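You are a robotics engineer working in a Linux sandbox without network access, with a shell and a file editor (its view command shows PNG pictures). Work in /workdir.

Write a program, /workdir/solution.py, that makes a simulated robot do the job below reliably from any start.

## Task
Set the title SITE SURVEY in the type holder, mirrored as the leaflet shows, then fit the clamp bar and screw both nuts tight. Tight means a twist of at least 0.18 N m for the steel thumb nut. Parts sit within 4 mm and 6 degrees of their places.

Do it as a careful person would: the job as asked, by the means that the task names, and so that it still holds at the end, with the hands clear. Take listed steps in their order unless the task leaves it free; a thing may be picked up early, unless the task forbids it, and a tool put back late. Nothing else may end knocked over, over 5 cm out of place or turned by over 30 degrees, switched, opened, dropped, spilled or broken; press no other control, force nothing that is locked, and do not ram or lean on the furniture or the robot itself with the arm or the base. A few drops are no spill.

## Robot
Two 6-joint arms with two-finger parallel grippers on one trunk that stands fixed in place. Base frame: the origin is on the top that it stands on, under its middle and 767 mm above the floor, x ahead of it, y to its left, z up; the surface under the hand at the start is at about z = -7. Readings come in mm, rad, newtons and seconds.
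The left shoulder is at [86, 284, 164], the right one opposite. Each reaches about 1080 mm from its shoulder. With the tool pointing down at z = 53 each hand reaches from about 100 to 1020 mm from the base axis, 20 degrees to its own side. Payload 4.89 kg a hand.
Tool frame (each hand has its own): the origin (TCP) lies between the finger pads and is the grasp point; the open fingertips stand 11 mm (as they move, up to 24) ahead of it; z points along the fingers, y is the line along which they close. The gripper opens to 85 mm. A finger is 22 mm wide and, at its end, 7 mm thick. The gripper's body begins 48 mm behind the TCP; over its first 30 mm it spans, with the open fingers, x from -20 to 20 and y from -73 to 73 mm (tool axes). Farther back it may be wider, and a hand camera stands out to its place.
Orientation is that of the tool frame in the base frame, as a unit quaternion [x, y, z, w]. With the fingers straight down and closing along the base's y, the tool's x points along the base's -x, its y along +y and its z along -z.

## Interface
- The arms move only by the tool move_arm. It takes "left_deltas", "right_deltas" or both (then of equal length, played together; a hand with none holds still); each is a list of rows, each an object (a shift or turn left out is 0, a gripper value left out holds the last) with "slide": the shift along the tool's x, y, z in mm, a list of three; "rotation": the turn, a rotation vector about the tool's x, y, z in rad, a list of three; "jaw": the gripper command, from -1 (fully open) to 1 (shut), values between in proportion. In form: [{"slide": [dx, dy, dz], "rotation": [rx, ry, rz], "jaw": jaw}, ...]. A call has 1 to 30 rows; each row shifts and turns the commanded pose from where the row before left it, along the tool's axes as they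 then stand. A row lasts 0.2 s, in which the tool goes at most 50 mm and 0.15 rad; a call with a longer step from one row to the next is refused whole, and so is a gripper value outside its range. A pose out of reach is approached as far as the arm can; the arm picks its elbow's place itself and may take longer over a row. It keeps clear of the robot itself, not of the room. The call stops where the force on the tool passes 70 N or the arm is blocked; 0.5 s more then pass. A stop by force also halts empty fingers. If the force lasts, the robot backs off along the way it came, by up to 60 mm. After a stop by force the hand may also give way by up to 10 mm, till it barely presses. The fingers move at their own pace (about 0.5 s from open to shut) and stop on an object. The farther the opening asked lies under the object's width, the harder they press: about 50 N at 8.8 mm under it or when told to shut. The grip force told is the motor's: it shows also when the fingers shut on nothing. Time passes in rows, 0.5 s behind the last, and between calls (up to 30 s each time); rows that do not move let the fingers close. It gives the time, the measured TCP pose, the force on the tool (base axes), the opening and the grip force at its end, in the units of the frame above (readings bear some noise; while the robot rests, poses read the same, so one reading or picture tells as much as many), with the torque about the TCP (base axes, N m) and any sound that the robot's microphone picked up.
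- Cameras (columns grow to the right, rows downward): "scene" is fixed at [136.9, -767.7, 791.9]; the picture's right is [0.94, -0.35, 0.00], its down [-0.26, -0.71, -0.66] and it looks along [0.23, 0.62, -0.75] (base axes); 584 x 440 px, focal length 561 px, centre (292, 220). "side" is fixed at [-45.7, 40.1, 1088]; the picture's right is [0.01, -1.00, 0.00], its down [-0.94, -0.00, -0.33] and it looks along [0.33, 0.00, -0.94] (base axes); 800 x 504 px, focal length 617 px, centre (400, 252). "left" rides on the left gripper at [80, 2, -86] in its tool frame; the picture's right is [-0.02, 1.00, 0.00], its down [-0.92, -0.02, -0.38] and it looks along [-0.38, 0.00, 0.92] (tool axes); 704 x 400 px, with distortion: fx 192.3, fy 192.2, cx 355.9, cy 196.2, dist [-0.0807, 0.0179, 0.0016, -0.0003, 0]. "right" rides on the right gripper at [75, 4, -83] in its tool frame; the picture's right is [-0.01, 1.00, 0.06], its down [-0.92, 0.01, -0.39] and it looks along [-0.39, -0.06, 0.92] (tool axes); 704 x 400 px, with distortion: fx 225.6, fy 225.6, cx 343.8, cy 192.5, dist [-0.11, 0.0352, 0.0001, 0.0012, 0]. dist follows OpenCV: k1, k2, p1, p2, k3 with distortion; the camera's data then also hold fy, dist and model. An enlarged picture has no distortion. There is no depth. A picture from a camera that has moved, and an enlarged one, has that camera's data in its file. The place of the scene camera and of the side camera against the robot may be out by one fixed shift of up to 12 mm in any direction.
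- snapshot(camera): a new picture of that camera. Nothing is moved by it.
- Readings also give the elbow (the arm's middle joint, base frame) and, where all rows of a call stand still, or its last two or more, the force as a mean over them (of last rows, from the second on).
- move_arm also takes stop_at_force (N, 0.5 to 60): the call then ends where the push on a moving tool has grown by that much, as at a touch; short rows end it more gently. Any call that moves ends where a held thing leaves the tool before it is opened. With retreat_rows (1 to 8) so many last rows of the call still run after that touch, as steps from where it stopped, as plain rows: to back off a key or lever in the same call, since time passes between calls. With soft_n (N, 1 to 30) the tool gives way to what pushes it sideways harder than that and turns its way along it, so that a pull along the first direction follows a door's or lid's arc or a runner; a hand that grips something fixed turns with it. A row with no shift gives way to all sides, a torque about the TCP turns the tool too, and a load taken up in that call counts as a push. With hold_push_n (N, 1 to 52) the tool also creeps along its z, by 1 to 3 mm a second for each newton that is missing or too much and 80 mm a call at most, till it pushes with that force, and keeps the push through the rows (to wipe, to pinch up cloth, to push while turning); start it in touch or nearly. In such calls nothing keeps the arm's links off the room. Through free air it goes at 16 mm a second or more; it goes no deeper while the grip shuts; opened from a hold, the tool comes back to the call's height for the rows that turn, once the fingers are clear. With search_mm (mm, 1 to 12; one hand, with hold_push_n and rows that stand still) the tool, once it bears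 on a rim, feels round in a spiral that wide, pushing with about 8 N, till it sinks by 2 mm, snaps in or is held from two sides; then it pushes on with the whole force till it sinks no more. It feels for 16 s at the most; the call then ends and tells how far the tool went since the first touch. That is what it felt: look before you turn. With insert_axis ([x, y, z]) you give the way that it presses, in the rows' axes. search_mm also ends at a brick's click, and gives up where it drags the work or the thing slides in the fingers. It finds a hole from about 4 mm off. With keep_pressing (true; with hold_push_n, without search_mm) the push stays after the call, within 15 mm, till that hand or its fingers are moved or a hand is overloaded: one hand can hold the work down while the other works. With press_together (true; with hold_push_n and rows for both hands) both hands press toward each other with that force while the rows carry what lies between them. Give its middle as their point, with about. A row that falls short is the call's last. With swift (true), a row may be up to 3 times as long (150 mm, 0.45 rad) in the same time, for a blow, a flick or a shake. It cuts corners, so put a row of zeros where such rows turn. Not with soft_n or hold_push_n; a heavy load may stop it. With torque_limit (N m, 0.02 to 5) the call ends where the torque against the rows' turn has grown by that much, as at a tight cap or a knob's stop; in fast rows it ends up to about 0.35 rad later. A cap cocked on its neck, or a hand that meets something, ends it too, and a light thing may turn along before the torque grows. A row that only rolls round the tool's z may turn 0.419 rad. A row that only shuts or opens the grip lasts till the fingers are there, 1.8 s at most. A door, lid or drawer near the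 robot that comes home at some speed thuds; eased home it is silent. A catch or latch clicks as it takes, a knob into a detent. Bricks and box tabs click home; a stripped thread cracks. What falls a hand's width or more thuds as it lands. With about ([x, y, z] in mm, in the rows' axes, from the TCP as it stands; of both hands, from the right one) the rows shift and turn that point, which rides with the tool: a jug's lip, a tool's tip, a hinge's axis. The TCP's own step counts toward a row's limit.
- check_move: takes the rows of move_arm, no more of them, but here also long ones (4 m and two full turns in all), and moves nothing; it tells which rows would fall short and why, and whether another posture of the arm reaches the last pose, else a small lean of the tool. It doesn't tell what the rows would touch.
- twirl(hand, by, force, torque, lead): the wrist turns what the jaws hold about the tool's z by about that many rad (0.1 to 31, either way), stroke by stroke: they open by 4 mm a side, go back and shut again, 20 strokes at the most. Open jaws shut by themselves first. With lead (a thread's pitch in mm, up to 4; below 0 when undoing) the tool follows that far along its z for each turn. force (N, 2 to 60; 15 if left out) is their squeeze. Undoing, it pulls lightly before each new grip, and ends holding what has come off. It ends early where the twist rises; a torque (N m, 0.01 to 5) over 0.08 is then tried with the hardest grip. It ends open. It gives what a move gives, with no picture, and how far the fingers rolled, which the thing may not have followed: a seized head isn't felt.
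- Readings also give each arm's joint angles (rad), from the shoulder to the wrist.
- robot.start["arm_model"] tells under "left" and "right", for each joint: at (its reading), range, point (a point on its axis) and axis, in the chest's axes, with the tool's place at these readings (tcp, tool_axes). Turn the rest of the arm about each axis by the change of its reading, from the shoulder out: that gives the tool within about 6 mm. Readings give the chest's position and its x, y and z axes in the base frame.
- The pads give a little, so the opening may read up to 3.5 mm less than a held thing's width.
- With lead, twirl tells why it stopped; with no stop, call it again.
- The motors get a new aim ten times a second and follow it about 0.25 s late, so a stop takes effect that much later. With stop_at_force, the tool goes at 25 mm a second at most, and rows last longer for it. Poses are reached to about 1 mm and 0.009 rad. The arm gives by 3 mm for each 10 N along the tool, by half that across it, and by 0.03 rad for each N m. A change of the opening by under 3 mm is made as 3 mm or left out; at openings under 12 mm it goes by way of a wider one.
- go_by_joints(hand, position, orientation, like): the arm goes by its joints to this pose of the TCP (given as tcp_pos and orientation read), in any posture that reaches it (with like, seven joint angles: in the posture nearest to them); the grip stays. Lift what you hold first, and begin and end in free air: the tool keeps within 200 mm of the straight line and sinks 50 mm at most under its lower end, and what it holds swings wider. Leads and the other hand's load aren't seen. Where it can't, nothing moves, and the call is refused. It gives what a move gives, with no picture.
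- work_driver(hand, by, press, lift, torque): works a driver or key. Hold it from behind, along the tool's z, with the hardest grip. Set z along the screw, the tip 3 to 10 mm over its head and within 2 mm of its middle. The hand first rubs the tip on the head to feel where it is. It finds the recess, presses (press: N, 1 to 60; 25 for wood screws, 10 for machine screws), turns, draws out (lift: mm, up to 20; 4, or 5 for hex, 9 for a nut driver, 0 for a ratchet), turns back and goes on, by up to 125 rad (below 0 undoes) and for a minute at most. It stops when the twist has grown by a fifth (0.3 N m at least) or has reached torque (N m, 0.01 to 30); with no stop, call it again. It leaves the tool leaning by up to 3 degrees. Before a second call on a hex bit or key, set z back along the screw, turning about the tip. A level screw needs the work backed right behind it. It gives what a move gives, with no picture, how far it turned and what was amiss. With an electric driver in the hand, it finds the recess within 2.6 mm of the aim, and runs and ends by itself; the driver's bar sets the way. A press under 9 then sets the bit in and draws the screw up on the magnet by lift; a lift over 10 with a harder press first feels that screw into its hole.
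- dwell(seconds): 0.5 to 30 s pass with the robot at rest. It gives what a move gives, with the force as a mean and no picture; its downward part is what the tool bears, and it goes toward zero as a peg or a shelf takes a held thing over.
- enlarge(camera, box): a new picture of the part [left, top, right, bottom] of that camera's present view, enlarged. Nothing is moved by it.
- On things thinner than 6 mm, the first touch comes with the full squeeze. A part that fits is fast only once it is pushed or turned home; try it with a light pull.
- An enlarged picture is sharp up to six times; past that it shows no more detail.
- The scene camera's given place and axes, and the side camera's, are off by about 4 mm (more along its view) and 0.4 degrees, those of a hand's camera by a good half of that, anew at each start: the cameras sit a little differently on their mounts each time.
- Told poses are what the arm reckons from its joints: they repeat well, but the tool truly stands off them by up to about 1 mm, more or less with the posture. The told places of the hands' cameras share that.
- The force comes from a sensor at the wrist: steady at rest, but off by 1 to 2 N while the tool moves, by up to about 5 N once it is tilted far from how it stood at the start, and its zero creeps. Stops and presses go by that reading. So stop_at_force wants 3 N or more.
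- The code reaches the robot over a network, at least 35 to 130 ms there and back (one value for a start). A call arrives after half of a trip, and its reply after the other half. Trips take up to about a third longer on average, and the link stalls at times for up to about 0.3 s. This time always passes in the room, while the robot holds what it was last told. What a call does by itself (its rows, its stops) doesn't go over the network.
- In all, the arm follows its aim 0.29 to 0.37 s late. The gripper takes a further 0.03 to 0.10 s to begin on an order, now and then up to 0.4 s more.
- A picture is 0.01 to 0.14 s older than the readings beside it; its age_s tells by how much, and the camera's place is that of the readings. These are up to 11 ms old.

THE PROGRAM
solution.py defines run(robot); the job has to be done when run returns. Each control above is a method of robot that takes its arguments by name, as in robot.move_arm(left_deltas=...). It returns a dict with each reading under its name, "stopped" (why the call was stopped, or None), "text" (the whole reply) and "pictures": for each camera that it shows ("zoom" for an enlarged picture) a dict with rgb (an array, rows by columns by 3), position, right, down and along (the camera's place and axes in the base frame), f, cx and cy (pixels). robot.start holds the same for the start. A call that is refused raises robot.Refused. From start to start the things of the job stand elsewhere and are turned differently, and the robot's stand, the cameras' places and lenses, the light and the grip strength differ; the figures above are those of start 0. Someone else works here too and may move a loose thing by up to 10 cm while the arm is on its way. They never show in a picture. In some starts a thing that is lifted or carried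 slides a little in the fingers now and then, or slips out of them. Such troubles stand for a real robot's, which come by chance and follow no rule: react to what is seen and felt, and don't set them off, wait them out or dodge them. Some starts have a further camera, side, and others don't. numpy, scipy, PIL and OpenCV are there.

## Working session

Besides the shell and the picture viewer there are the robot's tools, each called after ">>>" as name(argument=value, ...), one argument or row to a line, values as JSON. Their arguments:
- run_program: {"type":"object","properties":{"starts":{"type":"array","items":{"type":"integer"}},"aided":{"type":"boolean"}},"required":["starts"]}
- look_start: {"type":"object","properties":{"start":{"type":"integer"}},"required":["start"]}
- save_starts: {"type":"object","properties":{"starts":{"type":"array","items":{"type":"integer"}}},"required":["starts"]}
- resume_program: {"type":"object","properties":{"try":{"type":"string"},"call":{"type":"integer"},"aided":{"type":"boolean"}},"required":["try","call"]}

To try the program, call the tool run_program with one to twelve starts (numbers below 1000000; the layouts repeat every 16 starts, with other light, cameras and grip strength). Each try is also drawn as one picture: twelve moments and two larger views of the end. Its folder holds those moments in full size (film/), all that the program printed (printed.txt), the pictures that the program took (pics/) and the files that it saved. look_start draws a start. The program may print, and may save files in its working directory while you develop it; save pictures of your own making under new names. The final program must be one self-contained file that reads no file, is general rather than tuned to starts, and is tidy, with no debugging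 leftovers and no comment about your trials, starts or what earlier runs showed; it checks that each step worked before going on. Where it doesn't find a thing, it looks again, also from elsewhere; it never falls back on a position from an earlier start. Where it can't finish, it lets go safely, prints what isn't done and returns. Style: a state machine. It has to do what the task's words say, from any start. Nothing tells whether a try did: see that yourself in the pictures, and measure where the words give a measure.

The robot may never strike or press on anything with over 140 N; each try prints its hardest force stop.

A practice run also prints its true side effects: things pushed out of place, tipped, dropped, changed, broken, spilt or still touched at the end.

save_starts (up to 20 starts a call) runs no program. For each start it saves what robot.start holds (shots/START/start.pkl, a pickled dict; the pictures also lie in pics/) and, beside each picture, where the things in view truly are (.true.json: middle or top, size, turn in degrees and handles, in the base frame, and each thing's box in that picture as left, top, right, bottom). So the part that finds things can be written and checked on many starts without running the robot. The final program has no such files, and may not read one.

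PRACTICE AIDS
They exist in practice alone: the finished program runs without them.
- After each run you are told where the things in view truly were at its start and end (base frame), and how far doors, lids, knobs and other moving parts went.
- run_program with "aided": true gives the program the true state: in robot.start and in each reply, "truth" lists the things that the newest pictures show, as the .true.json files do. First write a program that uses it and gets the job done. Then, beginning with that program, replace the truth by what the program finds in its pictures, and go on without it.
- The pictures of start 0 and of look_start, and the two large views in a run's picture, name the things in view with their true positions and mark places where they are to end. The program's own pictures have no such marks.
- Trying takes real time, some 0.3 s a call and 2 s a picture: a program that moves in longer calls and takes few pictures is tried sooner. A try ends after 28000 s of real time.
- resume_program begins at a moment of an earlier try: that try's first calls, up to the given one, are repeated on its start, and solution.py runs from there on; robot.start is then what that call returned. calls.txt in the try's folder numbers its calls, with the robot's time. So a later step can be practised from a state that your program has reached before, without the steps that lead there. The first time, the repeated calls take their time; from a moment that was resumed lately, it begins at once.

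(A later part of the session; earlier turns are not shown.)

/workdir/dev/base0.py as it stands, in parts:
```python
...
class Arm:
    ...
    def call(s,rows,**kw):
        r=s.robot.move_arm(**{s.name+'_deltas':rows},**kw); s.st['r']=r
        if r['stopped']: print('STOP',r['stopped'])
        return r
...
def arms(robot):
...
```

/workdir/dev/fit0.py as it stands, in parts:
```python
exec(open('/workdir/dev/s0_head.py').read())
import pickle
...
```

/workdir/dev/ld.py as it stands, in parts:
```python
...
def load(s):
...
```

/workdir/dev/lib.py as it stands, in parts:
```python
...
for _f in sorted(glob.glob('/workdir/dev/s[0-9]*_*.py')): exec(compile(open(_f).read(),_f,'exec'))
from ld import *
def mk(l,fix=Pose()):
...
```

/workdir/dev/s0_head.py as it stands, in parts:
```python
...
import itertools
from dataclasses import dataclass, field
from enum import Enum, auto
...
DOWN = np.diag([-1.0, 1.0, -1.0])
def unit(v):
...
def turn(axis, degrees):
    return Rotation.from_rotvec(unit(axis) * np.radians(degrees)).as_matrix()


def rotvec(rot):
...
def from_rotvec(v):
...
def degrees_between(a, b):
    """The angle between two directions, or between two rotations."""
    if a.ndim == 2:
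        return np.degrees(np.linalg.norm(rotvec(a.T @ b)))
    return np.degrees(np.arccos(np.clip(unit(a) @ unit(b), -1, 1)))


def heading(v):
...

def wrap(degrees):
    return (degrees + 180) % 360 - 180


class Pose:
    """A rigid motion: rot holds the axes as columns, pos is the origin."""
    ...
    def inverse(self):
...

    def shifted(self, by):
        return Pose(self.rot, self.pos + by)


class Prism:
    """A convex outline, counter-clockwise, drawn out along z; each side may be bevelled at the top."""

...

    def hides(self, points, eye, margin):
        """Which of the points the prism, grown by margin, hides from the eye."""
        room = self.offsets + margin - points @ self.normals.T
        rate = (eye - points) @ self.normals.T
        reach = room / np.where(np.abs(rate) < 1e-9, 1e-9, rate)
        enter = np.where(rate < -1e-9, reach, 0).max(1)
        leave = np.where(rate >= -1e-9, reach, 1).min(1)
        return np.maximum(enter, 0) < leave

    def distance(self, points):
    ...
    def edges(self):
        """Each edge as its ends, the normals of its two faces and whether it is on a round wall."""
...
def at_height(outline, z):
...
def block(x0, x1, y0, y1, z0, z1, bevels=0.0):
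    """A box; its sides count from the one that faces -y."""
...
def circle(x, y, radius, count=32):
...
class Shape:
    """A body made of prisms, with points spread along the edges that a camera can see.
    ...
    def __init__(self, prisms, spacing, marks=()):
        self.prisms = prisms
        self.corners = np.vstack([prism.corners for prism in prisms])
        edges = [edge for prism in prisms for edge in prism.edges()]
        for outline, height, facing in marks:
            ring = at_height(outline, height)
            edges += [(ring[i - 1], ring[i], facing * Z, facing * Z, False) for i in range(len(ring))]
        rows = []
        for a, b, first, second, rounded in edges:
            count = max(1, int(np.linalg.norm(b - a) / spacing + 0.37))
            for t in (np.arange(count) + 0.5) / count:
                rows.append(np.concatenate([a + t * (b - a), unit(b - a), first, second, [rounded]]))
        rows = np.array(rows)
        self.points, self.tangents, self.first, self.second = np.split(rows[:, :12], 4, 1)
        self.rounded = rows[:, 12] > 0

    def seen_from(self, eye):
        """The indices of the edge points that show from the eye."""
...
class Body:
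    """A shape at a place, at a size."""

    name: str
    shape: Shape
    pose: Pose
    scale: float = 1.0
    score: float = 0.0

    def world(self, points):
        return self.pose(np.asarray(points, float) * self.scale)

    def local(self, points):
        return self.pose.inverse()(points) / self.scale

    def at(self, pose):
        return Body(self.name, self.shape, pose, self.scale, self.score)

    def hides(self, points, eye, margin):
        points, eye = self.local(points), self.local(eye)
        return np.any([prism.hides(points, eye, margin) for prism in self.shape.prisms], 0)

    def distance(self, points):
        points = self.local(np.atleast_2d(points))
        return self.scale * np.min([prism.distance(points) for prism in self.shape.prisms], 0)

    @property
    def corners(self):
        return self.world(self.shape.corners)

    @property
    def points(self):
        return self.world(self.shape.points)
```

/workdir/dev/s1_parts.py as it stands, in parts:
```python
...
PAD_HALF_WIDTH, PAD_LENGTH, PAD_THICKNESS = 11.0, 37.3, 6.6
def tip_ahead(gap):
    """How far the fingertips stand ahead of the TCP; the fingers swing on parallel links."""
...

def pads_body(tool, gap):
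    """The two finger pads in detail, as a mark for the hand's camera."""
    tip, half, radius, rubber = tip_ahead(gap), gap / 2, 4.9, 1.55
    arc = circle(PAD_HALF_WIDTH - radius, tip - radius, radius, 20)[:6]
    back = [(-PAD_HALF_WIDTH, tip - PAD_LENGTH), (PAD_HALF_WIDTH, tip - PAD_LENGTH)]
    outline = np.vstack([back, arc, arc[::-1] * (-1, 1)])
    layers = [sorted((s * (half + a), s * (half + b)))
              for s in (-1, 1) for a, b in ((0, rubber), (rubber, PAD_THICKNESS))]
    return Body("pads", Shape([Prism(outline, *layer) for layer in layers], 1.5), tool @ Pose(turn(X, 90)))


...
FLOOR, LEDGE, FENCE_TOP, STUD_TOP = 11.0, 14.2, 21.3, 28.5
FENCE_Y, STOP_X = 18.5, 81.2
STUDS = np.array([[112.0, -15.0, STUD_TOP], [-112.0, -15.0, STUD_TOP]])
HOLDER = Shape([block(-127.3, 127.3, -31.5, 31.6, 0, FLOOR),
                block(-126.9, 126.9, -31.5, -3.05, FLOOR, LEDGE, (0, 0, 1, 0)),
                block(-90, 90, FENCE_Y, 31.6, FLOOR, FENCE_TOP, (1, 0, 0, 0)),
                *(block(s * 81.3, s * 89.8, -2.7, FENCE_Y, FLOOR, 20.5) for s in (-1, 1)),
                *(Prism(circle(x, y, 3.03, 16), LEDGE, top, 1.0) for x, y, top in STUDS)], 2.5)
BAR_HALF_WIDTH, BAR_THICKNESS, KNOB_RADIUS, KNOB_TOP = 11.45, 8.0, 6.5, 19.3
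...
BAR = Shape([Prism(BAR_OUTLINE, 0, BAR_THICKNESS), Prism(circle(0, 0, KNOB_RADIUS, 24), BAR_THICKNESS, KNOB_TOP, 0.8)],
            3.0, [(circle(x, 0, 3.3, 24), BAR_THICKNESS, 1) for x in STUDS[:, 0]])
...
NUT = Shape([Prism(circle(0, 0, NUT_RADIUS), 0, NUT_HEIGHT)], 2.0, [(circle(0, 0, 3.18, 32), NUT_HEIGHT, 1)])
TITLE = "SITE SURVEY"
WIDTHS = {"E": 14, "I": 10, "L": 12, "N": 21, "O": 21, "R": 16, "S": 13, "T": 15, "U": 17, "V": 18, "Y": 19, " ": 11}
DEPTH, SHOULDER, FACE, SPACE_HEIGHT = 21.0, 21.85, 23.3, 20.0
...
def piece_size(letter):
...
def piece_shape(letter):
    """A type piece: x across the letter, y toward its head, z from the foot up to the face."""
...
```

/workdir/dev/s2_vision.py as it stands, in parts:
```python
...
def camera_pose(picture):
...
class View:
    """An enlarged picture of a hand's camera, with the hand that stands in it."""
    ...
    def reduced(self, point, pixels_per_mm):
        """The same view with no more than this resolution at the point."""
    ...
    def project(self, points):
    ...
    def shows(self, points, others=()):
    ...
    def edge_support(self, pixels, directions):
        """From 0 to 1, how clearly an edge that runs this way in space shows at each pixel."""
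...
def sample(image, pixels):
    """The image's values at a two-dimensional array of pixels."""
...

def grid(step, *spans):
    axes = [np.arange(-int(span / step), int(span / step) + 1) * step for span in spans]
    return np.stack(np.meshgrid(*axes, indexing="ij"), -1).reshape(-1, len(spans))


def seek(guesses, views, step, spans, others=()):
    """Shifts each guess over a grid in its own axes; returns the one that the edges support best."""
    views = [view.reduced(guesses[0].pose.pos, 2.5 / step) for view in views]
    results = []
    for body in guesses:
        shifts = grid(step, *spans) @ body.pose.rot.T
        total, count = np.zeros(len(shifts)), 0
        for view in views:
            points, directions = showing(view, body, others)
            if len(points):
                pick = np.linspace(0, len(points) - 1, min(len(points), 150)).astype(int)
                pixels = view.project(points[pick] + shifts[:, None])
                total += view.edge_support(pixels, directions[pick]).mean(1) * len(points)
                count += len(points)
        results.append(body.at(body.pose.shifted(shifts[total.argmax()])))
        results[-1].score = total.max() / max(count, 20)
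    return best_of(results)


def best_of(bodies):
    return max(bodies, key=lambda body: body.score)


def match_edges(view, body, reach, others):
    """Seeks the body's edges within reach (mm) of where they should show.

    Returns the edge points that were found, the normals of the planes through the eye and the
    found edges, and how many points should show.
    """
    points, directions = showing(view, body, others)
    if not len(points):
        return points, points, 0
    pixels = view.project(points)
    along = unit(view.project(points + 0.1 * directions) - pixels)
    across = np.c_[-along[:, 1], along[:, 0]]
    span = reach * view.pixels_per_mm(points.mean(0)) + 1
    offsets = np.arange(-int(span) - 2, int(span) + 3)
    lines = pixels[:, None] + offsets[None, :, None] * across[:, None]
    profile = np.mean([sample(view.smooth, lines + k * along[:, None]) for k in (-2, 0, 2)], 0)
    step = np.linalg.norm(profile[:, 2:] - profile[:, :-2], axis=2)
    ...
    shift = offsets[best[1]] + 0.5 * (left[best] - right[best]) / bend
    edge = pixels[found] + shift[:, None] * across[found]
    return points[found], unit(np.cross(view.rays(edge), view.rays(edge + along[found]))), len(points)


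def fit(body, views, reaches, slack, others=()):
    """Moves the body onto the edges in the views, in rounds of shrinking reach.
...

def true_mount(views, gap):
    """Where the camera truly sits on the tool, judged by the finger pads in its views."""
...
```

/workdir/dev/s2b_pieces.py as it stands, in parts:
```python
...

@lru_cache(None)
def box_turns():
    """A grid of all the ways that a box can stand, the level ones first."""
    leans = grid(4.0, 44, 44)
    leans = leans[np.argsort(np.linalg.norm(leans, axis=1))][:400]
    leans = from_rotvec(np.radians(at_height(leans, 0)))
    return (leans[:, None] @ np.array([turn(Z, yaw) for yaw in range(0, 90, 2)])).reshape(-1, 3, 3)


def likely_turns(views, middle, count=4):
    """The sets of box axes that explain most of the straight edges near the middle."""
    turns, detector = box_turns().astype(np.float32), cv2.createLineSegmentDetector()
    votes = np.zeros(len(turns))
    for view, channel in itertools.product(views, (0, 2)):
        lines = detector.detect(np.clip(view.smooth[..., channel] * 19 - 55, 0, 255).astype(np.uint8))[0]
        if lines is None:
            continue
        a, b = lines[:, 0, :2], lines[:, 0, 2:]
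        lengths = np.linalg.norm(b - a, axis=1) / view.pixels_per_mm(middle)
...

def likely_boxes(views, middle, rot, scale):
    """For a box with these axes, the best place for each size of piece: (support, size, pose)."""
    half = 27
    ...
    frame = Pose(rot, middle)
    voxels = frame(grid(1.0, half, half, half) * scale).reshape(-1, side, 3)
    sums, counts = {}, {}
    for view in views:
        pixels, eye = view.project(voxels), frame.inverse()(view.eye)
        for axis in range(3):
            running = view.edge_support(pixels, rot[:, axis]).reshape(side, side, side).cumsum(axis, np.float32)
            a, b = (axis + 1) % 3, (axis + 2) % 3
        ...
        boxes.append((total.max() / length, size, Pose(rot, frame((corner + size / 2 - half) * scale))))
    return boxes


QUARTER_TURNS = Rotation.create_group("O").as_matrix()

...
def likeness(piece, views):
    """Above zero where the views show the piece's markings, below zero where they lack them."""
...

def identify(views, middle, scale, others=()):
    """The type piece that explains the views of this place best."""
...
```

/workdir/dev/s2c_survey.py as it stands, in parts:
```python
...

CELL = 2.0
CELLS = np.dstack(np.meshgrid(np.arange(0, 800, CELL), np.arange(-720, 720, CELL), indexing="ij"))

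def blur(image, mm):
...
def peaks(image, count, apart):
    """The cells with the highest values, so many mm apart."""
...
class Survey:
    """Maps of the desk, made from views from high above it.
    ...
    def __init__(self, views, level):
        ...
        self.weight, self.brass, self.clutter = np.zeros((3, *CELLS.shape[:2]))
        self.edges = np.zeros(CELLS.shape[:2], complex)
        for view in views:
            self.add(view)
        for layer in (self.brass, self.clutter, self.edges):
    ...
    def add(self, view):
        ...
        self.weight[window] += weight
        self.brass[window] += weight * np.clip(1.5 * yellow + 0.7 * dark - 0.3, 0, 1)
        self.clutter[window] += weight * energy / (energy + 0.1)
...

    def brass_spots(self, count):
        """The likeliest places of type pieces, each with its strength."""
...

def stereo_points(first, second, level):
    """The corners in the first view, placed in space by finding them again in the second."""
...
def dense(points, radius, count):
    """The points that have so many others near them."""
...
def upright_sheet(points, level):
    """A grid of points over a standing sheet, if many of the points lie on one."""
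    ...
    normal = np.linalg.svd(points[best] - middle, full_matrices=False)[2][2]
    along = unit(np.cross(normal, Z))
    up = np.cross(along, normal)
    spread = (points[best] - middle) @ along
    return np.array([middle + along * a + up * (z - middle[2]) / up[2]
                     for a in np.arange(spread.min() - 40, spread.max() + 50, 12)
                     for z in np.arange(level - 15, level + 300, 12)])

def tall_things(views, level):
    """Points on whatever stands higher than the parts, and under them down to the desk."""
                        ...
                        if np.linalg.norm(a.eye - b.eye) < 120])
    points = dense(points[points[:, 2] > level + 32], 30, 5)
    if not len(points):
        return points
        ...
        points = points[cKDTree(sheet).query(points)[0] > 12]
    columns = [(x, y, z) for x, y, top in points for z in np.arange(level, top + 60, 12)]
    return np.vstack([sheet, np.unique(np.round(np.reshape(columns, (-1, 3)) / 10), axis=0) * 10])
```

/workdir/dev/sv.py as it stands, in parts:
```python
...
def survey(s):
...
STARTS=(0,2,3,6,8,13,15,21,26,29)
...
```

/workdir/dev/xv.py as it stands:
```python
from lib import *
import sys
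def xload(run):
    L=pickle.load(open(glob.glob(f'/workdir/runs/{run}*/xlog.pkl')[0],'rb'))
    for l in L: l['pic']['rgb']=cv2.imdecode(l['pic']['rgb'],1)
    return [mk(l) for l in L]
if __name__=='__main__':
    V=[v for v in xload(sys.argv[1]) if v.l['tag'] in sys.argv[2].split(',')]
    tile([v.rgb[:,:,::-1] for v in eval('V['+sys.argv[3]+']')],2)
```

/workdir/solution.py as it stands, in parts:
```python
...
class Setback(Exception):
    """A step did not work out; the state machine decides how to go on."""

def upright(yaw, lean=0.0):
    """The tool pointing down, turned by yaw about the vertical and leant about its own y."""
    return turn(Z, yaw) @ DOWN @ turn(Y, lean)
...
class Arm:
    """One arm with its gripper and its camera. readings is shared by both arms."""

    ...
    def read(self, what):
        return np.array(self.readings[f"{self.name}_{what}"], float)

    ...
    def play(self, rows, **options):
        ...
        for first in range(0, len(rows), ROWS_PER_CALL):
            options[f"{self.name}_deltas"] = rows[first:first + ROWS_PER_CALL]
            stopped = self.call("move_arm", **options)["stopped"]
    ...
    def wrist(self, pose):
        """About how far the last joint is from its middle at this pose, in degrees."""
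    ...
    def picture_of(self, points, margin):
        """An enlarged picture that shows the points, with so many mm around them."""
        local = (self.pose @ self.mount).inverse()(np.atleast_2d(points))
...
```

```bash
cd /workdir/dev; sed -i 's/1.5 \* yellow + 0.7 \* dark - 0.3/1.5 * (yellow + dark) - 0.5/' s2c_survey.py; cat x3.py | head -40; head -c 2500 ../runs/012_start0/printed.txt; echo; head -c 900 ../runs/010_start0/printed.txt; echo; grep -n ">" ../runs/011_start0/printed.txt | cut -c1-500; python -c "
import pickle;d=pickle.load(open('../shots/0/start.pkl','rb'));print(d['arm_model']['left']);print(d.keys())"
```

```text
def run(robot):
    L=Lab(robot)
    for a in L.A.values(): a.move(Pose(DOWN,[*a.pose.pos[:2],360]),L.park(a).shifted(60*Z),L.park(a))
    l,r=L.A['left'],L.A['right']
    l.move(Pose(upright(0),[380,130,110]))
    R=upright(90,60);g=Pose(R,np.array([340,-220,200])-R@r.mount.pos)
    R=upright(-90)@turn(X,0)@turn(Y,0)
    for R in(turn(X,65)@upright(90),turn(X,75)@upright(0),turn(X,60)@upright(0)):
        g=Pose(R,np.array([400,-120,200])-R@r.mount.pos)
        t=robot.check_move(right_deltas=r.rows([g]))['text'];print(t)
        if 'short' not in t or 'no row' in t: break
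    r.move(g);P=[]
    for yaw,gap in((0,30),(90,30),(-90,85),(-90,12)):
        l.move(Pose(upright(yaw),[420,170,110]),opening=gap);l.grip(gap)
        L.pic(r,l.pose([[0,0,30],[0,0,-170]]),30,'hand');L.LOG[-1]['other']=(l.pose.rot,l.pose.pos,l.gap,l.mount.rot,l.mount.pos)
    r.move(L.park(r));L.save()
    for yaw,by in((75,7),(30,2),(-60,5)):
        l.move(Pose(upright(yaw),[380,130,110]));j=l.read('joint angles')[-1];l.call('twirl',hand='left',by=by,lead=1,torque=.28)
        print(yaw,by,yaw_of(l.pose.rot),j,l.read('joint angles')[-1],l.wrist(l.pose),[x for x in L.rd['text'].split('\n') if x.startswith(('fing','stro','stop'))])
every row is in reach
75 7 74.8857025632918 1.731 1.73 99.24076565634516 ['fingers rolled: 0.0', 'strokes: 0', 'stopped: the jaws are shut, and hold nothing']
30 2 30.017798696806466 0.942 0.946 54.161388567649794 ['fingers rolled: 0.0', 'strokes: 0', 'stopped: the jaws are shut, and hold nothing']
-60 5 -60.001505184191295 -0.63 -0.628 -35.94856629523855 ['fingers rolled: 0.0', 'strokes: 0', 'stopped: the jaws are shut, and hold nothing']

left cal 0.97
right cal 0.99
holder [351.73 -39.34  -6.26  -0.02  -0.07   1.37] 244.93889870337262 0.7908232118758435
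{'stopped': None, 'text': "left hand would fall short: row 9 (row 9: the arm would meet the robot's body; short by 25.0 mm and 0.0 rad; no clear posture reaches the last pose from here; it does with the tool turned by [-0.105, -0.244, 0.0] rad about the base axes)", 'left hand would fall short': "row 9 (row 9: the arm would meet the robot's body; short by 25.0 mm and 0.0 rad; no clear posture reaches the last pose from here; it does with the tool turned by [-0.105, -0.244, 0.0] rad about the base axes)", 'truth': [{'name': 'type holder', 'centre': [351.0, -40.0, 7.0], 'size': [246.0, 61.0, 27.0], 'yaw': 1.0, 'tilt': 0, 'foot_top_z': [-7.0, 21.0]}, {'name': 'brass letter s', 'centre': [211.0, 250.0, 4.0], 'size': [12.0, 20.0, 22.0], 'yaw': 68.0, 'tilt': 0, 'foot_top_z': [-
31:   > fingers rolled: 17.802 | strokes: 7
34:   > fingers rolled: 17.977 | strokes: 8 | stopped: the twist at the wrist rose to the torque asked for
37:   > fingers rolled: 0.0 | strokes: 2 | stopped: the twist at the wrist rose to the torque asked for
{'at': [-0.18902, -0.02793, 0.0, 1.77849, 1.75074, 1.57132, -0.18867], 'range': [[-2.96706, 2.96706], [-1.65806, 1.95477], [0.0, 0.0], [0.03491, 2.86234], [-1.15192, 4.76475], [-2.96706, 2.96706], [-3.05433, 3.05433]], 'point': [[60.0, 420.0, 0.0], [85.9, 284.5, 0.0], [85.9, 284.5, 0.0], [49.7, 410.9, 424.9], [428.5, 483.4, 354.8], [452.3, 358.6, 354.8], [550.6, 377.5, 254.8]], 'axis': [[0.0, 0.0, -1.0], [-0.1879, 0.9822, 0.0], [0.0, 0.0, 0.0], [-0.1879, 0.9822, 0.0], [0.1879, -0.9822, 0.0], [0.9822, 0.1879, 0.0001], [0.0, -0.0005, 1.0]], 'slides': [False, False, False, False, False, False, False], 'tcp': [550.6, 377.5, 112.7], 'tool_axes': [[-1.0, -0.0004, 0.0], [-0.0004, 1.0, 0.0005], [0.0, 0.0005, -1.0]]}
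dict_keys(['stopped', 'text', 'time', 'left_tcp_pos', 'left_orientation', 'left_force', 'left_ft_torque', 'left_finger_gap', 'left_grasp_force', 'left_joint angles', 'left_elbow', 'right_tcp_pos', 'right_orientation', 'right_force', 'right_ft_torque', 'right_finger_gap', 'right_grasp_force', 'right_joint angles', 'right_elbow', 'chest position', 'chest axes', 'pictures', 'arm_model'])
```

View /workdir/start0/pics/000_side.png

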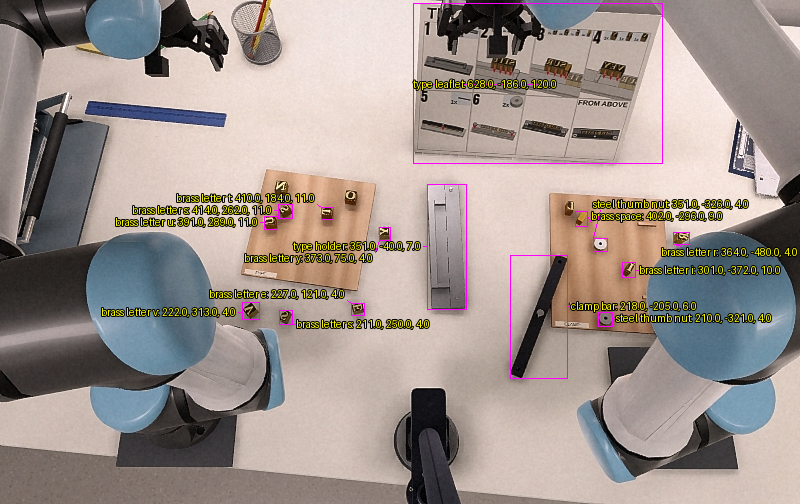

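```bash
cd /workdir/dev
cat > t15.py <<'EOF'
from sv import *
for s in STARTS:
    V,T=survey(s);t=[t for t in T if 'leaflet' in t['name']]
    if not t: print(s,'none');continue
    t=t[0];P=np.vstack([stereo_points(a,b,8.) for a,b in zip(V,V[2:]) if np.linalg.norm(a.eye-b.eye)<120]);P=dense(P[P[:,2]>40],30,5)
    S=upright_sheet(P,8.);F=Pose(turn(Z,t['yaw']),t['centre']).inverse()
    if not len(S): print(s,'no sheet',t,len(P));continue
    L=F(S);rest=P[cKDTree(S).query(P)[0]>12];Lr=F(rest)
    print(s,t['centre'],t['size'],'x',(L[:,0].min()+40+t['size'][0]/2).round(),(t['size'][0]/2-L[:,0].max()+44).round(),'y at foot',L[S[:,2]<0,1].mean().round(),'y at 200',L[abs(S[:,2]-197)<6,1].mean().round(),'rest',len(rest),'x<570:',np.unique((rest[rest[:,0]<570]/40).round()*40,axis=0).astype(int).tolist()[:8])
EOF
python t15.py
```

```text
0 [628.0, -186.0, 120.0] [402.0, 184.0, 254.0] x 11.0 18.0 y at foot -95.0 y at 200 22.0 rest 70 x<570: [[40, -40, 40], [40, 0, 40], [80, 360, 80], [80, 360, 120], [80, 440, 80], [80, 480, 80], [120, -400, 40], [120, -400, 80]]
2 none
3 [668.0, -67.0, 124.0] [417.0, 191.0, 264.0] x 69.0 28.0 y at foot -112.0 y at 200 12.0 rest 118 x<570: [[40, -40, 40], [40, 0, 40], [80, -480, 80], [80, -440, 80], [80, -360, 40], [80, -360, 80], [80, 360, 40], [80, 360, 80]]
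6 none
8 none
13 none
15 none
21 [626.0, 33.0, 129.0] [430.0, 197.0, 272.0] x 12.0 10.0 y at foot -104.0 y at 200 17.0 rest 26 x<570: [[80, -360, 40], [120, -400, 40], [120, -360, 40], [120, -360, 80], [120, 400, 40], [560, 40, 120], [560, 80, 40], [560, 120, 80]]
26 [680.0, -32.0, 134.0] [433.0, 199.0, 274.0] x 157.0 11.0 y at foot -121.0 y at 200 40.0 rest 44 x<570: [[40, -40, 40], [40, 0, 40], [40, 40, 40], [80, 360, 40], [80, 360, 80], [80, 480, 80], [120, -400, 40], [120, -400, 80]]
29 [686.0, 32.0, 132.0] [429.0, 197.0, 271.0] x 117.0 11.0 y at foot -105.0 y at 200 14.0 rest 29 x<570: [[80, -360, 40], [80, 360, 40], [120, -400, 40], [120, -360, 40], [120, -360, 80], [120, 360, 40], [120, 360, 80], [120, 400, 40]]
```

```bash
cd /workdir/dev; python - <<'EOF'
def sub(f,a,b):
    s=open(f).read();assert s.count(a)==1,(f,a,s.count(a));open(f,'w').write(s.replace(a,b))
f='s0_head.py'
sub(f,"from dataclasses import dataclass, field","from dataclasses import dataclass, replace")
sub(f,"return Rotation.from_rotvec(unit(axis) * np.radians(degrees)).as_matrix()","return cv2.Rodrigues(unit(axis) * np.radians(degrees))[0]")
sub(f,'''def wrap(degrees):
    return (degrees + 180) % 360 - 180
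''','''def across(v, axis):
    """The part of v that is square to the axis."""
    return v - (v @ axis) * axis


def swing(a, b):
    """The shortest rotation that takes direction a to direction b."""
    return turn(np.cross(a, b), degrees_between(a, b))


def grid(step, *spans):
    """All the points that lie whole steps from zero and within the spans."""
    axes = [np.arange(-int(span / step), int(span / step) + 1) * step for span in spans]
    return np.stack(np.meshgrid(*axes, indexing="ij"), -1).reshape(-1, len(spans))
''')
sub(f,'''        return Pose(self.rot, self.pos + by)
''','''        return Pose(self.rot, self.pos + by)

    def backed(self, by):
        return self.shifted(-by * self.rot[:, 2])
''')
sub(f,'''    def hides(self, points, eye, margin):
        """Which of the points the prism''','''    def shifted(self, by):
        low, top = np.split(self.corners + by, 2)
        return Prism(low[:, :2], low[0, 2], top[0, 2], self.bevels)

    def hides(self, points, eye, margin):
        """Which of the points the prism''')
sub(f,'''        self.prisms = prisms
        self.corners = np.vstack([prism.corners for prism in prisms])
''','''        self.prisms, self.marks = prisms, marks
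        self.corners = np.vstack([prism.corners for prism in prisms])
        self.middle = (self.corners.min(0) + self.corners.max(0)) / 2
''')
sub(f,'''    """A shape at a place, at a size."""
''','''    """A shape at a place and at a size, with how well it fits the views in which it was found."""
''')
sub(f,'''    score: float = 0.0
''','''    score: float = 0.0
    views: tuple = ()
''')
sub(f,'''        return Body(self.name, self.shape, pose, self.scale, self.score)
''','''        return replace(self, pose=pose)

    def turned(self, rot):
        """The body turned about its middle, by a rotation in its own axes."""
        middle = self.shape.middle * self.scale
        return self.at(self.pose @ Pose(rot, middle - rot @ middle))
''')
sub(f,'''    @property
    def corners(self):''','''    @property
    def middle(self):
        return self.world(self.shape.middle)

    @property
    def up(self):
        """The vertical in the body's own axes."""
        return self.pose.rot[2]

    @property
    def corners(self):''')

f='s1_parts.py'
s=open(f).read()
a=s.index('@lru_cache(None)\ndef gripper_shape');b=s.index('def pads_body')
s=s[:a]+'''@lru_cache(None)
def gripper_shape(gap):
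    tip, half = tip_ahead(gap), gap / 2
    prisms = [block(-20, 20, -73, 73, -78, -46), block(-38, 38, -62, 62, -110, -72),
              block(-54, -28, -16, 16, -120, -84), block(-42, 42, -42, 42, -240, -102)]
    for s in (-1, 1):
        pad = s * half, s * (half + PAD_THICKNESS), tip - PAD_LENGTH
        prisms += [block(-PAD_HALF_WIDTH, PAD_HALF_WIDTH, *pad, tip - 2.5), block(-8.5, 8.5, *pad, tip),
                   block(-8, 8, s * half, s * (half + 13.5), tip - PAD_LENGTH, tip - 5),
                   block(-14, 14, s * (half + 1), s * (half + 36), -48, tip - 35),
                   block(-19, 19, s * (half + 1), s * min(half + 50, 73), -48, tip - 52)]
    return Shape(prisms, 20.0)


CAMERA_HOUSING = Shape([block(-13, 13, -13, 13, -27, -2), block(-13, 13, 13, 58, -27, -12)], 20.0)


'''+s[b:]
s+='''

def shape_of(name):
    return {"bar": BAR, "nut": NUT}.get(name) or piece_shape(name)


# What goes where on the holder, in the order of the work. Mirrored, the title runs from +x to -x.
SEATS = [(letter, np.array([STOP_X - end + WIDTHS[letter] / 2, FENCE_Y - DEPTH / 2, FLOOR]))
         for letter, end in zip(TITLE, np.cumsum([WIDTHS[letter] for letter in TITLE]))]
SEATS += [("bar", np.r_[STUDS.mean(0)[:2], LEDGE])]
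SEATS += [("nut", np.r_[stud[:2], LEDGE + BAR_THICKNESS]) for stud in STUDS]


@lru_cache(None)
def holder_with_row(count):
    """The holder with the first pieces of the title in it."""
    prisms, marks = list(HOLDER.prisms), []
    for letter, place in SEATS[:count]:
        prisms += [prism.shifted(place) for prism in piece_shape(letter).prisms]
        marks += [(ring + place[:2], z + place[2], facing) for ring, z, facing in piece_shape(letter).marks]
    return Shape(prisms, 2.5, marks)
'''
open(f,'w').write(s)

f='s2_vision.py'
s=open(f).read()
a=s.index('def grid(');b=s.index('def seek(')
s=s[:a]+s[b:]
s=s.replace("across = np.c_[-along","sideways = np.c_[-along").replace("* across[:, None]","* sideways[:, None]").replace("* across[found]","* sideways[found]")
s=s.replace('''def best_of(bodies):''','''def search(body, views, step, spans, angles, others=()):
    """Seeks the body within the spans (mm) along its own axes and the angles (degrees) about them."""
    squares = np.square(body.shape.corners - body.shape.middle)
    steps = 1.3 * step / np.sqrt((squares.sum(1, keepdims=True) - squares).max(0))
    turns = from_rotvec(grid(1, *(np.radians(angles) / steps + 0.5)) * steps)
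    return seek([body.turned(rot) for rot in turns], views, step, spans, others)


def best_of(bodies):''')
s=s.replace('''def true_mount(''','''FINE = (0.8, 0.6, 0.4, 0.35)


def locate(body, views, spans, angles, others=(), growth=0.0):
    """Finds the body within the spans and angles, from coarse to fine."""
    spans, angles = np.array(spans, float), np.array(angles, float)
    slack = (*np.minimum(spans, 3), *np.minimum(angles, 5), growth)
    coarse = search(body, views, np.clip(spans.max() / 5, 1.0, 2.0), spans, angles, others)
    starts = [coarse, fit(coarse, views, (2.0, 1.5, 1.0), slack, others)]
    starts = [seek([start], views, 0.6, np.minimum(spans, 1.9), others) for start in starts]
    return best_of([fit(start, views, FINE, slack, others) for start in starts])


def track(body, views, slack, spans, angles, others=()):
    """The body about where it was expected, unless it clearly fits better farther off."""
    near = fit(seek([body], views, 0.5, slack[:3], others), views, FINE, (*slack, 0), others)
    if near.score > 0.9:
        return near
    far = locate(body, views, spans, angles, others)
    return far if far.score > near.score + 0.06 else near


def levelled(body):
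    """The body set square, if it all but stands on one of its faces."""
    face = np.round(body.up)
    return body.turned(swing(face, body.up)) if degrees_between(face, body.up) < 3 else body


def true_mount(''')
open(f,'w').write(s)

f='s2b_pieces.py'
sub(f,"def likely_boxes(views, middle, rot, scale):","def likely_boxes(views, middle, rot, scale, others):")
sub(f,'''    voxels = frame(grid(1.0, half, half, half) * scale).reshape(-1, side, 3)
''','''    voxels = frame(grid(1.0, half, half, half) * scale)
    free = np.ones((side, side, side), np.float32)
    for other in others:
        free.flat[other.distance(voxels) < 0.5] = 0
''')
sub(f,"pixels, eye = view.project(voxels), frame","pixels, eye = view.project(voxels.reshape(-1, side, 3)), frame")
sub(f,"running = view.edge_support(pixels, rot[:, axis]).reshape(side, side, side).cumsum(axis, np.float32)","running = (view.edge_support(pixels, rot[:, axis]).reshape(free.shape) * free).cumsum(axis, np.float32)")
s=open(f).read();a=s.index('def identify(')
s=s[:a]+'''def identify(views, middle, scale, others):
    """The type piece that best explains the views of this place, the others aside."""
    coarse = [view.reduced(middle, 3.5) for view in views]
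    turns = likely_turns([view.reduced(middle, 6) for view in views], middle)
    _, size, box = max((found for rot in turns for found in likely_boxes(coarse, middle, rot, scale, others)),
                       key=lambda found: found[0])
    guesses = [Body(letter, piece_shape(letter), box @ Pose(rot, -scale * rot @ piece_shape(letter).middle), scale)
               for letter, rot in itertools.product(WIDTHS, QUARTER_TURNS)
               if np.abs(np.abs(rot) @ piece_size(letter) - size).max() < 2.5]
    letters = sorted((piece for piece in guesses if piece.name != " "), key=lambda piece: -likeness(piece, views))
    spaces = [piece for piece in guesses if piece.name == " " and piece.up[2] > -0.3]
    pieces = [fit(seek([piece], views, 0.6, (1.3, 1.3, 1.9), others), views, (1.0, 0.7, 0.5, 0.4),
                  (3, 3, 3, 4, 4, 4, 0 if piece.name in TITLE else 0.1), others) for piece in letters[:4] + spaces]
    return levelled(max(pieces, key=lambda piece: piece.score + 2 * likeness(piece, views)))
'''
s=s.replace("    return boxes\n\nQUARTER","    return boxes\n\n\nQUARTER")
open(f,'w').write(s)

f='s2c_survey.py'
s=open(f).read()
a=s.index('    def brass_spots(');b=s.index('def stereo_points(')
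s=s[:a]+'''    def rule_out(self, points, radius):
        """Takes the desk within the radius of the points out of all further searches."""
        for cell in np.unique(np.round((points[:, :2] - CELLS[0, 0]) / CELL).astype(int), axis=0):
            cv2.circle(self.open, cell[::-1].tolist(), int(radius / CELL), 0, -1)

    def views_of(self, points):
        """The views that look down on the points most steeply."""
        views = [view for view in self.views if view.shows(points).mean() > 0.25]
        return sorted(views, key=lambda view: abs(view.eye[1] - points[:, 1].mean()))[:4]

    def brass_spots(self, least):
        """The likely places of type pieces, the likeliest first."""
        strength = blur(self.brass * self.open, 6)
        return [np.r_[CELLS[cell], self.level] for cell in peaks(strength, 24, 22) if strength[cell] > least]

    def matches(self, body, yaws, count):
        """The body at the level poses where its outline from above matches the edges best."""
        shape, seen = body.shape, body.shape.seen_from(np.array([1.0, 1.0, 1e4]))
        spectrum = np.fft.fft2(blur(self.edges.real, 1.5) + 1j * blur(self.edges.imag, 1.5))
        best, best_yaw = np.zeros((2, *spectrum.shape))
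        for yaw in yaws:
            points, tangents = (v[seen] @ turn(Z, yaw).T[:, :2] for v in (shape.points, shape.tangents))
            pattern = np.zeros_like(spectrum)
            pattern[tuple(np.round(points * body.scale / CELL).astype(int).T)] = (tangents @ (1, 1j)) ** 2
            score = np.fft.ifft2(spectrum * np.fft.fft2(pattern).conj()).real / np.abs(pattern).sum()
            best_yaw[score > best], best = yaw, np.maximum(best, score)
        return [body.at(Pose(turn(Z, best_yaw[cell]), np.r_[CELLS[cell], body.pose.pos[2]]))
                for cell in peaks(best * self.open, count, 18)]

    @cached_property
    def clutter_near(self):
        unseen = np.float32(self.weight < 0.2)
        return cv2.dilate(blur(np.float32(self.clutter), 3) + unseen, np.ones((21, 21)))

    def untidiness(self, points):
        """From 0 to 1, how much there is on the desk around each of a two-dimensional array of points."""
        return sample(self.clutter_near, ((points[..., :2] - CELLS[0, 0]) / CELL)[..., ::-1])


'''+s[b:]
s=s.replace('''        self.edges = np.zeros(CELLS.shape[:2], complex)
''','''        self.edges = np.zeros(CELLS.shape[:2], complex)
        self.open = np.uint8((CELLS[..., 0] < 660) & (np.abs(CELLS[..., 1]) < 600))
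''')
s=s.replace('''    along = unit(np.cross(normal, Z))
    up = np.cross(along, normal)
    spread = (points[best] - middle) @ along
''','''    along = unit(np.cross(normal, Z))
    along *= np.sign(along[0])
    up = np.cross(along, normal)
    spread = (points[best] - middle) @ along
    far_end = max(spread.max(), spread.min() + SHEET_WIDTH)
''').replace("np.arange(spread.min() - 40, spread.max() + 50, 12)","np.arange(spread.min() - 18, far_end + 24, 12)")
s=s.replace("CELL = 2.0\n","SHEET_WIDTH = 400\nCELL = 2.0\n")
s=s.replace('''    points = dense(points[points[:, 2] > level + 32], 30, 5)
''','''    points = dense(points[points[:, 2] > level + 38], 30, 5)
''').replace("np.arange(level, top + 60, 12)","np.arange(level, top + 30, 12)")
open(f,'w').write(s)
EOF
cat > s3_arm.py <<'EOF'


# ---------------------------------------------------------------- the arms

OPEN = 85.0
ROW_MM, ROW_DEGREES, ROWS_PER_CALL = 45.0, 8.2, 30
TOOL_LENGTH, WRIST_LENGTH, JOINT_RADIUS = 242.0, 100.0, 62.0
LEAST_SPAN, MOST_SPAN, MOST_ROLL = 163.0, 790.0, 166.0


class Setback(Exception):
    """A step did not work out; the state machine decides how to go on."""


def upright(yaw, lean=0.0):
    """The tool pointing down, turned by yaw about the vertical and leant about its own y."""
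    return turn(Z, yaw) @ DOWN @ turn(Y, lean)


def rows_along(path):
    deltas = [a.inverse() @ b for a, b in zip(path, path[1:])]
    return [{"slide": delta.pos.tolist(), "rotation": rotvec(delta.rot).tolist()} for delta in deltas]


class Arm:
    """One arm with its gripper and its camera. readings is shared by both arms."""

    def __init__(self, robot, name, readings):
        self.robot, self.name, self.readings = robot, name, readings
        self.side = 1 if name == "left" else -1
        model = robot.start["arm_model"][name]
        self.base = np.add(model["point"][0], robot.start["chest position"])
        self.sideways = abs(np.subtract(model["tcp"], model["point"][0]) @ model["axis"][1])
        self.park = Pose(DOWN, (330, 450 * self.side, 300))
        self.lens = robot.start["pictures"][name]
        self.told_mount = self.pose.inverse() @ camera_pose(self.lens)
        self.mount, self.mount_score = self.told_mount, 0.0

    def read(self, what):
        return np.array(self.readings[f"{self.name}_{what}"], float)

    @property
    def pose(self):
        return Pose(Rotation.from_quat(self.read("orientation")).as_matrix(), self.read("tcp_pos"))

    @property
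    def gap(self):
        return float(self.read("finger_gap"))

    @property
    def force(self):
        return self.read("force")

    def joints(self, pos, axis):
        """The middles of the three wrist joints, from the hand inward, for a tool at pos along axis."""
        last = pos - TOOL_LENGTH * axis
        reach = (last - self.base)[:2]
        offset = np.degrees(np.arcsin(min(1.0, self.sideways / np.linalg.norm(reach))))
        left = turn(Z, heading(reach) + self.side * offset) @ Y
        middle = last - WRIST_LENGTH * unit(np.cross(axis, left))
        return np.array([last, middle, middle + self.side * self.sideways * left])

    def posed(self, pos, axis, roll):
        """The pose of the tool along the axis, with the last joint at this angle."""
        last, middle, _ = self.joints(pos, axis)
        x = unit(middle - last)
        return Pose(np.c_[x, np.cross(axis, x), axis] @ turn(Z, -roll), pos)

    def roll(self, pose):
        return -heading(pose.rot[:, 0] @ self.posed(pose.pos, pose.rot[:, 2], 0).rot)

    def reaches(self, pose, spare=0.0):
        """Whether the arm gets to the pose without folding up, stretching out or winding up its wrist."""
        span = np.linalg.norm(self.joints(pose.pos, pose.rot[:, 2])[2] - self.base)
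        return LEAST_SPAN + spare < span < MOST_SPAN - spare and abs(self.roll(pose)) < MOST_ROLL - spare

    def bodies(self, pose, gap):
        return Body("hand", gripper_shape(round(gap)), pose), Body("camera", CAMERA_HOUSING, pose @ self.mount)

    def path(self, goals, step=ROW_MM):
        """Poses a row apart, along straight lines from where the tool is through the goals."""
        path = [self.pose]
        for goal in goals:
            ends = [np.r_[pose.pos, pose.rot[:, 2], self.roll(pose)] for pose in (path[-1], goal)]
            leg = [path[-1], goal]
            count = int(abs(ends[1][6] - ends[0][6]) / 90)
            excess = 1.001
            while excess > 1:
                count = int(count * excess) + 1
                leg = [self.posed(v[:3], unit(v[3:6]), v[6]) for v in np.linspace(*ends, count + 1)]
                excess = max(max(np.linalg.norm(b.pos - a.pos) / step, degrees_between(a.rot, b.rot) / ROW_DEGREES)
                             for a, b in zip(leg, leg[1:]))
                if count > 200:
                    raise Setback("the way leads through a dead point of the wrist")
            path += leg[1:]
        return path

    def call(self, control, **arguments):
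        try:
            reply = getattr(self.robot, control)(**arguments)
        except self.robot.Refused as refusal:
            raise Setback(f"{control} was refused: {refusal}") from None
        self.readings.update(reply)
        return reply

    def play(self, rows, **options):
        for first in range(0, len(rows), ROWS_PER_CALL):
            options[f"{self.name}_deltas"] = rows[first:first + ROWS_PER_CALL]
            stopped = self.call("move_arm", **options)["stopped"]
            if stopped:
                raise Setback(f"the {self.name} arm stopped: {stopped}")

    def can_follow(self, path):
        picks = np.unique(np.linspace(0, len(path) - 1, ROWS_PER_CALL).round().astype(int))
        reply = self.call("check_move", **{f"{self.name}_deltas": rows_along([path[i] for i in picks])})
        return f"{self.name} hand would fall short" not in reply

    def follow(self, path, opening=None, **options):
        rows = rows_along(path)
        if opening is not None:
            rows[0]["jaw"] = 1 - 2 * opening / OPEN
        self.play(rows, **options)
        if np.linalg.norm(self.pose.pos - path[-1].pos) > 10 or degrees_between(self.pose.rot, path[-1].rot) > 4:
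            raise Setback(f"the {self.name} arm fell short of its goal")

    def move(self, *goals, step=ROW_MM, **options):
        self.follow(self.path(goals, step), **options)

    def settle(self, goal, points, tolerance, tries):
        """Comes in to the goal again until the points (tool frame) land within tolerance across the tool."""
        for _ in range(tries):
            miss = goal.inverse()(self.pose(points)) - points
            if np.abs(miss[:, :2]).max() < tolerance and np.abs(miss[:, 2]).mean() < 1.0:
                return
            self.move(goal.backed(2.5), goal, stop_at_force=10)
            tolerance *= 1.05

    def nudge(self, shift):
        """Shifts the aim (base axes), which keeps up a push where the tool is in touch."""
        self.play([{"slide": (shift @ self.pose.rot).tolist()}])

    def grip(self, opening):
        self.play([{"jaw": 1 - 2 * float(np.clip(opening, 0, OPEN)) / OPEN}, {}])

    def picture(self, points, margin):
        """An enlarged picture that shows the points, with so many mm around them."""
        lens, local = self.lens, (self.pose @ self.mount).inverse()(np.atleast_2d(points))
        tangents = np.vstack([(local[:, :2] + m) / np.maximum(local[:, 2:], 30) for m in (-margin, margin)])
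        low, high = np.clip([tangents.min(0), tangents.max(0)], -1.5, 1.5)
        rim = (low + high + np.array([[-1, 0], [0, -1], [1, 0], [0, 1]]) * (high - low)) / 2
        matrix = np.array([[lens["f"], 0, lens["cx"]], [0, lens.get("fy", lens["f"]), lens["cy"]], Z])
        distortion = np.array(lens.get("dist", np.zeros(5)), float)
        pixels = cv2.projectPoints(at_height(rim, 1.0), np.zeros(3), np.zeros(3), matrix, distortion)[0][:, 0]
        whole = np.array(lens["rgb"].shape[1::-1])
        size = whole * np.clip((np.ptp(pixels, axis=0) / whole).max(), 1 / 6, 1)
        corner = np.clip((pixels.min(0) + pixels.max(0) - size) / 2, 0, whole - size)
        box = [int(round(v)) for v in (*corner, *(corner + size))]
        picture = self.call("enlarge", camera=self.name, box=box)["pictures"]["zoom"]
        return View(picture, camera_pose(picture) @ self.told_mount.inverse(), self.mount, self.gap)

    def calibrate(self):
        """Corrects the camera's place on the tool by the open fingers, unless that is done."""
        if self.mount_score < 0.88:
            views = [self.picture(self.pose([[11, 46 * s, -20], [0, 46 * s, 20]]), 8) for s in (-1, 1)]
            mount, score = true_mount(views, self.gap)
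            if score > max(self.mount_score, 0.5):
                self.mount, self.mount_score = mount, score
EOF
sed -i '/^            leg = \[path\[-1\], goal\]$/d' s3_arm.py
```

```text
(no output)
```

```bash
cd /workdir/dev
sed -i 's/^from ld import \*/from ld import *\nwrap=lambda d:(d+180)%360-180/' lib.py
cat > t16.py <<'EOF'
from sv import *
import time
for s in STARTS:
    V,T=survey(s);S=Survey(V,8.);t0=time.time()
    scale=[t['size'][0] for t in T if 'holder' in t['name']][0]/256*.996
    P=tall_things(V,8.)
    S.rule_out(np.vstack([at_height(grid(12,96,96)+(60,k*420),0) for k in(-1,1)]+[at_height(grid(12,60,60),0)]),10)
    B=[t for t in T if 'brass' in t['name']];C=np.array([t['centre'] for t in B]);good=[];bad=[]
    for p in S.brass_spots(.24):
        vs=S.views_of(p[None])[:3]
        if not vs: continue
        q=identify(vs,p,scale,());d=np.linalg.norm(C[:,:2]-p[:2],axis=1);t=B[d.argmin()];k=t['name'][-1].upper() if 'letter' in t['name'] else ' '
        l=likeness(q,vs)
        if d.min()<20:
            e=np.linalg.norm(q.middle-t['centre']);good.append('%s%s%.0f/%.0f/%.0f'%(k,'' if q.name==k else '>'+q.name,q.score*100,l*100,e))
        else: bad.append('%d,%d:%.0f/%.0f t%d'%(*p[:2],q.score*100,l*100,np.linalg.norm(P[:,:2]-p[:2],axis=1).min()))
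    print(s,' '.join(good),'\n   FALSE',' '.join(bad[:9]),round(time.time()-t0))
EOF
python t16.py; cd ..; python - <<'EOF'
import pickle,glob,numpy as np
A=np.array([[*d['left_tcp_pos'],*d['right_tcp_pos'],*d['left_orientation'],*d['right_orientation']] for d in (pickle.load(open(f,'rb')) for f in glob.glob('shots/*/start.pkl'))])
np.set_printoptions(precision=2,suppress=True,linewidth=200);print(A.min(0),A.max(0),np.linalg.norm(A[:,:3]-A[:,3:6],axis=1).min())
EOF
```

```text
0 V71/38/1 E58/34/1 S66/37/1 E68/35/0 Y59/44/5  68/0/1 O66/42/1 R84/45/1 N>I61/0/3 T>L41/32/3 S54/44/1 U>L74/0/5 L> 50/0/7 I67/47/0 N>L72/0/9 
   FALSE 610,-20:35/0 t3 608,-220:33/0 t1 604,-42:33/3 t1 584,-336:43/-4 t4 586,-312:51/-5 t4 598,-64:35/0 t3 602,-242:37/0 t4 220,-320:26/-3 t125 614,2:26/0 t4 26
2 U>R61/-2/3 V61/42/2 R74/32/2 S35/9/4 T60/40/0 O>L53/0/2  69/0/2 L55/42/1 Y47/46/3 I69/43/1 N> 63/0/6 E66/43/1 
   FALSE 596,390:39/0 t4 614,-94:36/0 t5 606,88:48/-3 t5 632,382:40/0 t2 612,110:29/0 t5 618,134:42/0 t5 608,-116:37/0 t5 594,-202:50/0 t4 568,394:35/0 t32 25
3 U53/28/3 T39/28/2 R49/41/1 S36/27/2 E54/33/2 O53/24/1  >I42/0/2 L42/34/2 N> 60/0/12 E> 48/0/13 V45/44/1 I43/42/1 S> 44/0/16 Y35/41/1 
   FALSE 646,-114:37/0 t2 644,-92:36/0 t4 642,-192:42/0 t5 642,-136:35/9 t4 650,-216:31/0 t5 598,106:38/0 t32 598,82:38/0 t8 26
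6 S64/34/1 V57/30/1 U57/44/1 O> 54/0/4 N>Y68/-7/1  >L64/0/2 E> 59/0/33 I70/44/1 L63/43/1 S> 40/0/17 E> 71/0/3 Y> 59/0/4 T>L47/22/1 R63/45/1 O>L58/0/3 N>U58/-7/2 
   FALSE 476,-546:71/0 t380 434,14:44/0 t134 616,200:32/0 t2 616,176:28/0 t0 19
8 U62/34/1 R58/43/2  59/0/1 N>L67/0/4 T55/42/1 Y61/41/1 V54/41/1 S62/37/1 I50/42/1 L52/41/1 O> 57/0/21 E48/30/1 E58/42/1 S51/39/1 Y61/41/1 N> 58/0/5 O>L47/0/3 R58/43/2 
   FALSE 608,92:34/0 t5 526,-596:23/0 t354 284,-382:44/0 t174 628,8:35/0 t5 606,114:42/18 t5 25
13 Y52/35/1 E>L58/-3/1 T47/32/2 S59/32/1  64/0/2 U54/38/1 O> 56/0/6 L59/43/2 R58/40/1 V52/45/3 N>L61/0/4 S47/41/2 E70/44/3 I77/43/3 Y52/35/1 
   FALSE 620,410:32/0 t0 630,-108:37/0 t4 634,-86:37/-1 t3 626,-130:35/0 t5 258,-188:25/0 t241 640,420:29/0 t10 586,402:27/0 t25 478,-320:30/0 t164 338,-350:65/0 t229 29
15  83/0/1 N>R49/0/3 E68/37/1 S58/43/2 V70/40/1 U69/44/1 L56/41/2 T54/33/1 O> 73/0/14 Y62/27/2 S61/44/2 I59/49/1 R67/44/2 E>L67/0/2 N>R46/0/2 
   FALSE 484,-556:68/0 t268 480,-578:80/0 t290 638,-124:32/5 t1 646,76:29/0 t5 606,-210:45/0 t5 608,-234:43/-3 t6 644,-102:35/5 t4 628,-144:42/0 t1 652,98:25/0 t5 26
21 S50/30/3 U51/38/2 Y55/45/2  >L70/0/1 I33/41/4 E55/41/3 R>E64/0/11 S45/43/3 T48/35/2 L48/39/2 E>L57/0/3 O>I57/0/5 N>I53/0/5 V> 59/0/1 U50/38/2 
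   FALSE 600,550:45/13 t284 624,-44:28/0 t5 622,-22:28/0 t3 536,184:30/0 t3 646,-144:39/0 t0 610,-468:47/-12 t258 540,162:31/0 t2 636,-120:39/-7 t2 622,-66:31/8 t2 28
26 Y62/41/2 R77/25/2  48/0/4 N50/20/1 V53/38/1 O54/40/1 I53/49/1 S>I45/0/5 E51/42/1 T>I70/0/2 S54/43/1 L53/38/1 U44/45/1 E69/45/2 N48/20/1 V53/38/1 
   FALSE 626,-192:37/0 t6 628,-170:34/0 t5 646,426:31/0 t235 654,-82:36/0 t2 632,-148:37/-1 t4 576,-508:27/0 t266 504,-10:18/4 t57 25
29 T>L58/17/2 Y67/31/2 S70/38/2  61/0/2 U59/41/1 O>L58/0/6 V48/45/1 R68/28/1 L49/28/1 I39/15/1 N>L57/0/4 S> 42/0/17 E>S70/-2/1 E54/44/2 
   FALSE 624,410:41/-5 t93 630,-108:34/0 t3 632,-86:37/0 t2 628,-130:42/0 t2 616,-502:52/0 t318 594,-504:57/-5 t324 256,-186:31/0 t241 476,-322:57/-3 t170 638,-500:33/0 t312 26
[ 315.3  182.9  231.8  474.3 -366.4  240.8   -0.     1.    -0.    -0.    -0.     1.    -0.    -0. ] [673.5 746.4 347.1 664.1  20.5 344.6   0.    1.    0.    0.    0.    1.    0.    0. ] 358.6070412024839
```

```bash
cd /workdir/dev; cat > t15.py <<'EOF'
from sv import *
for s in STARTS:
    V,T=survey(s);P=np.vstack([stereo_points(a,b,8.) for a,b in zip(V,V[2:]) if np.linalg.norm(a.eye-b.eye)<120]);P=dense(P[P[:,2]>46],30,5)
    S=upright_sheet(P,8.);rest=P[cKDTree(S).query(P)[0]>25];rest=rest[(rest[:,0]>150)]
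    c,n=np.unique((rest/50).round()*50,axis=0,return_counts=True)
    print(s,len(S),S[:,0].min().round(),[(*a.astype(int).tolist(),int(k)) for a,k in zip(c,n) if a[0]<660][:9])
EOF
python t15.py
```

```text
0 999 522.0 []
2 999 521.0 [(600, 350, 50, 2), (600, 350, 100, 3), (600, 400, 50, 13), (600, 400, 100, 5), (650, -250, 50, 6), (650, 350, 100, 4), (650, 400, 50, 11), (650, 400, 100, 10)]
3 999 532.0 []
6 999 526.0 [(650, 50, 100, 1), (650, 350, 100, 2), (650, 400, 100, 1)]
8 999 530.0 []
13 1026 546.0 [(550, 450, 100, 3), (550, 450, 150, 4), (600, 400, 50, 3), (600, 450, 50, 3), (600, 450, 100, 1), (650, 400, 50, 18), (650, 400, 100, 19), (650, 450, 50, 1), (650, 450, 100, 8)]
15 1053 520.0 [(650, -200, 100, 1)]
21 1026 462.0 []
26 999 530.0 []
29 999 542.0 [(550, 450, 100, 2), (550, 450, 150, 1)]
```

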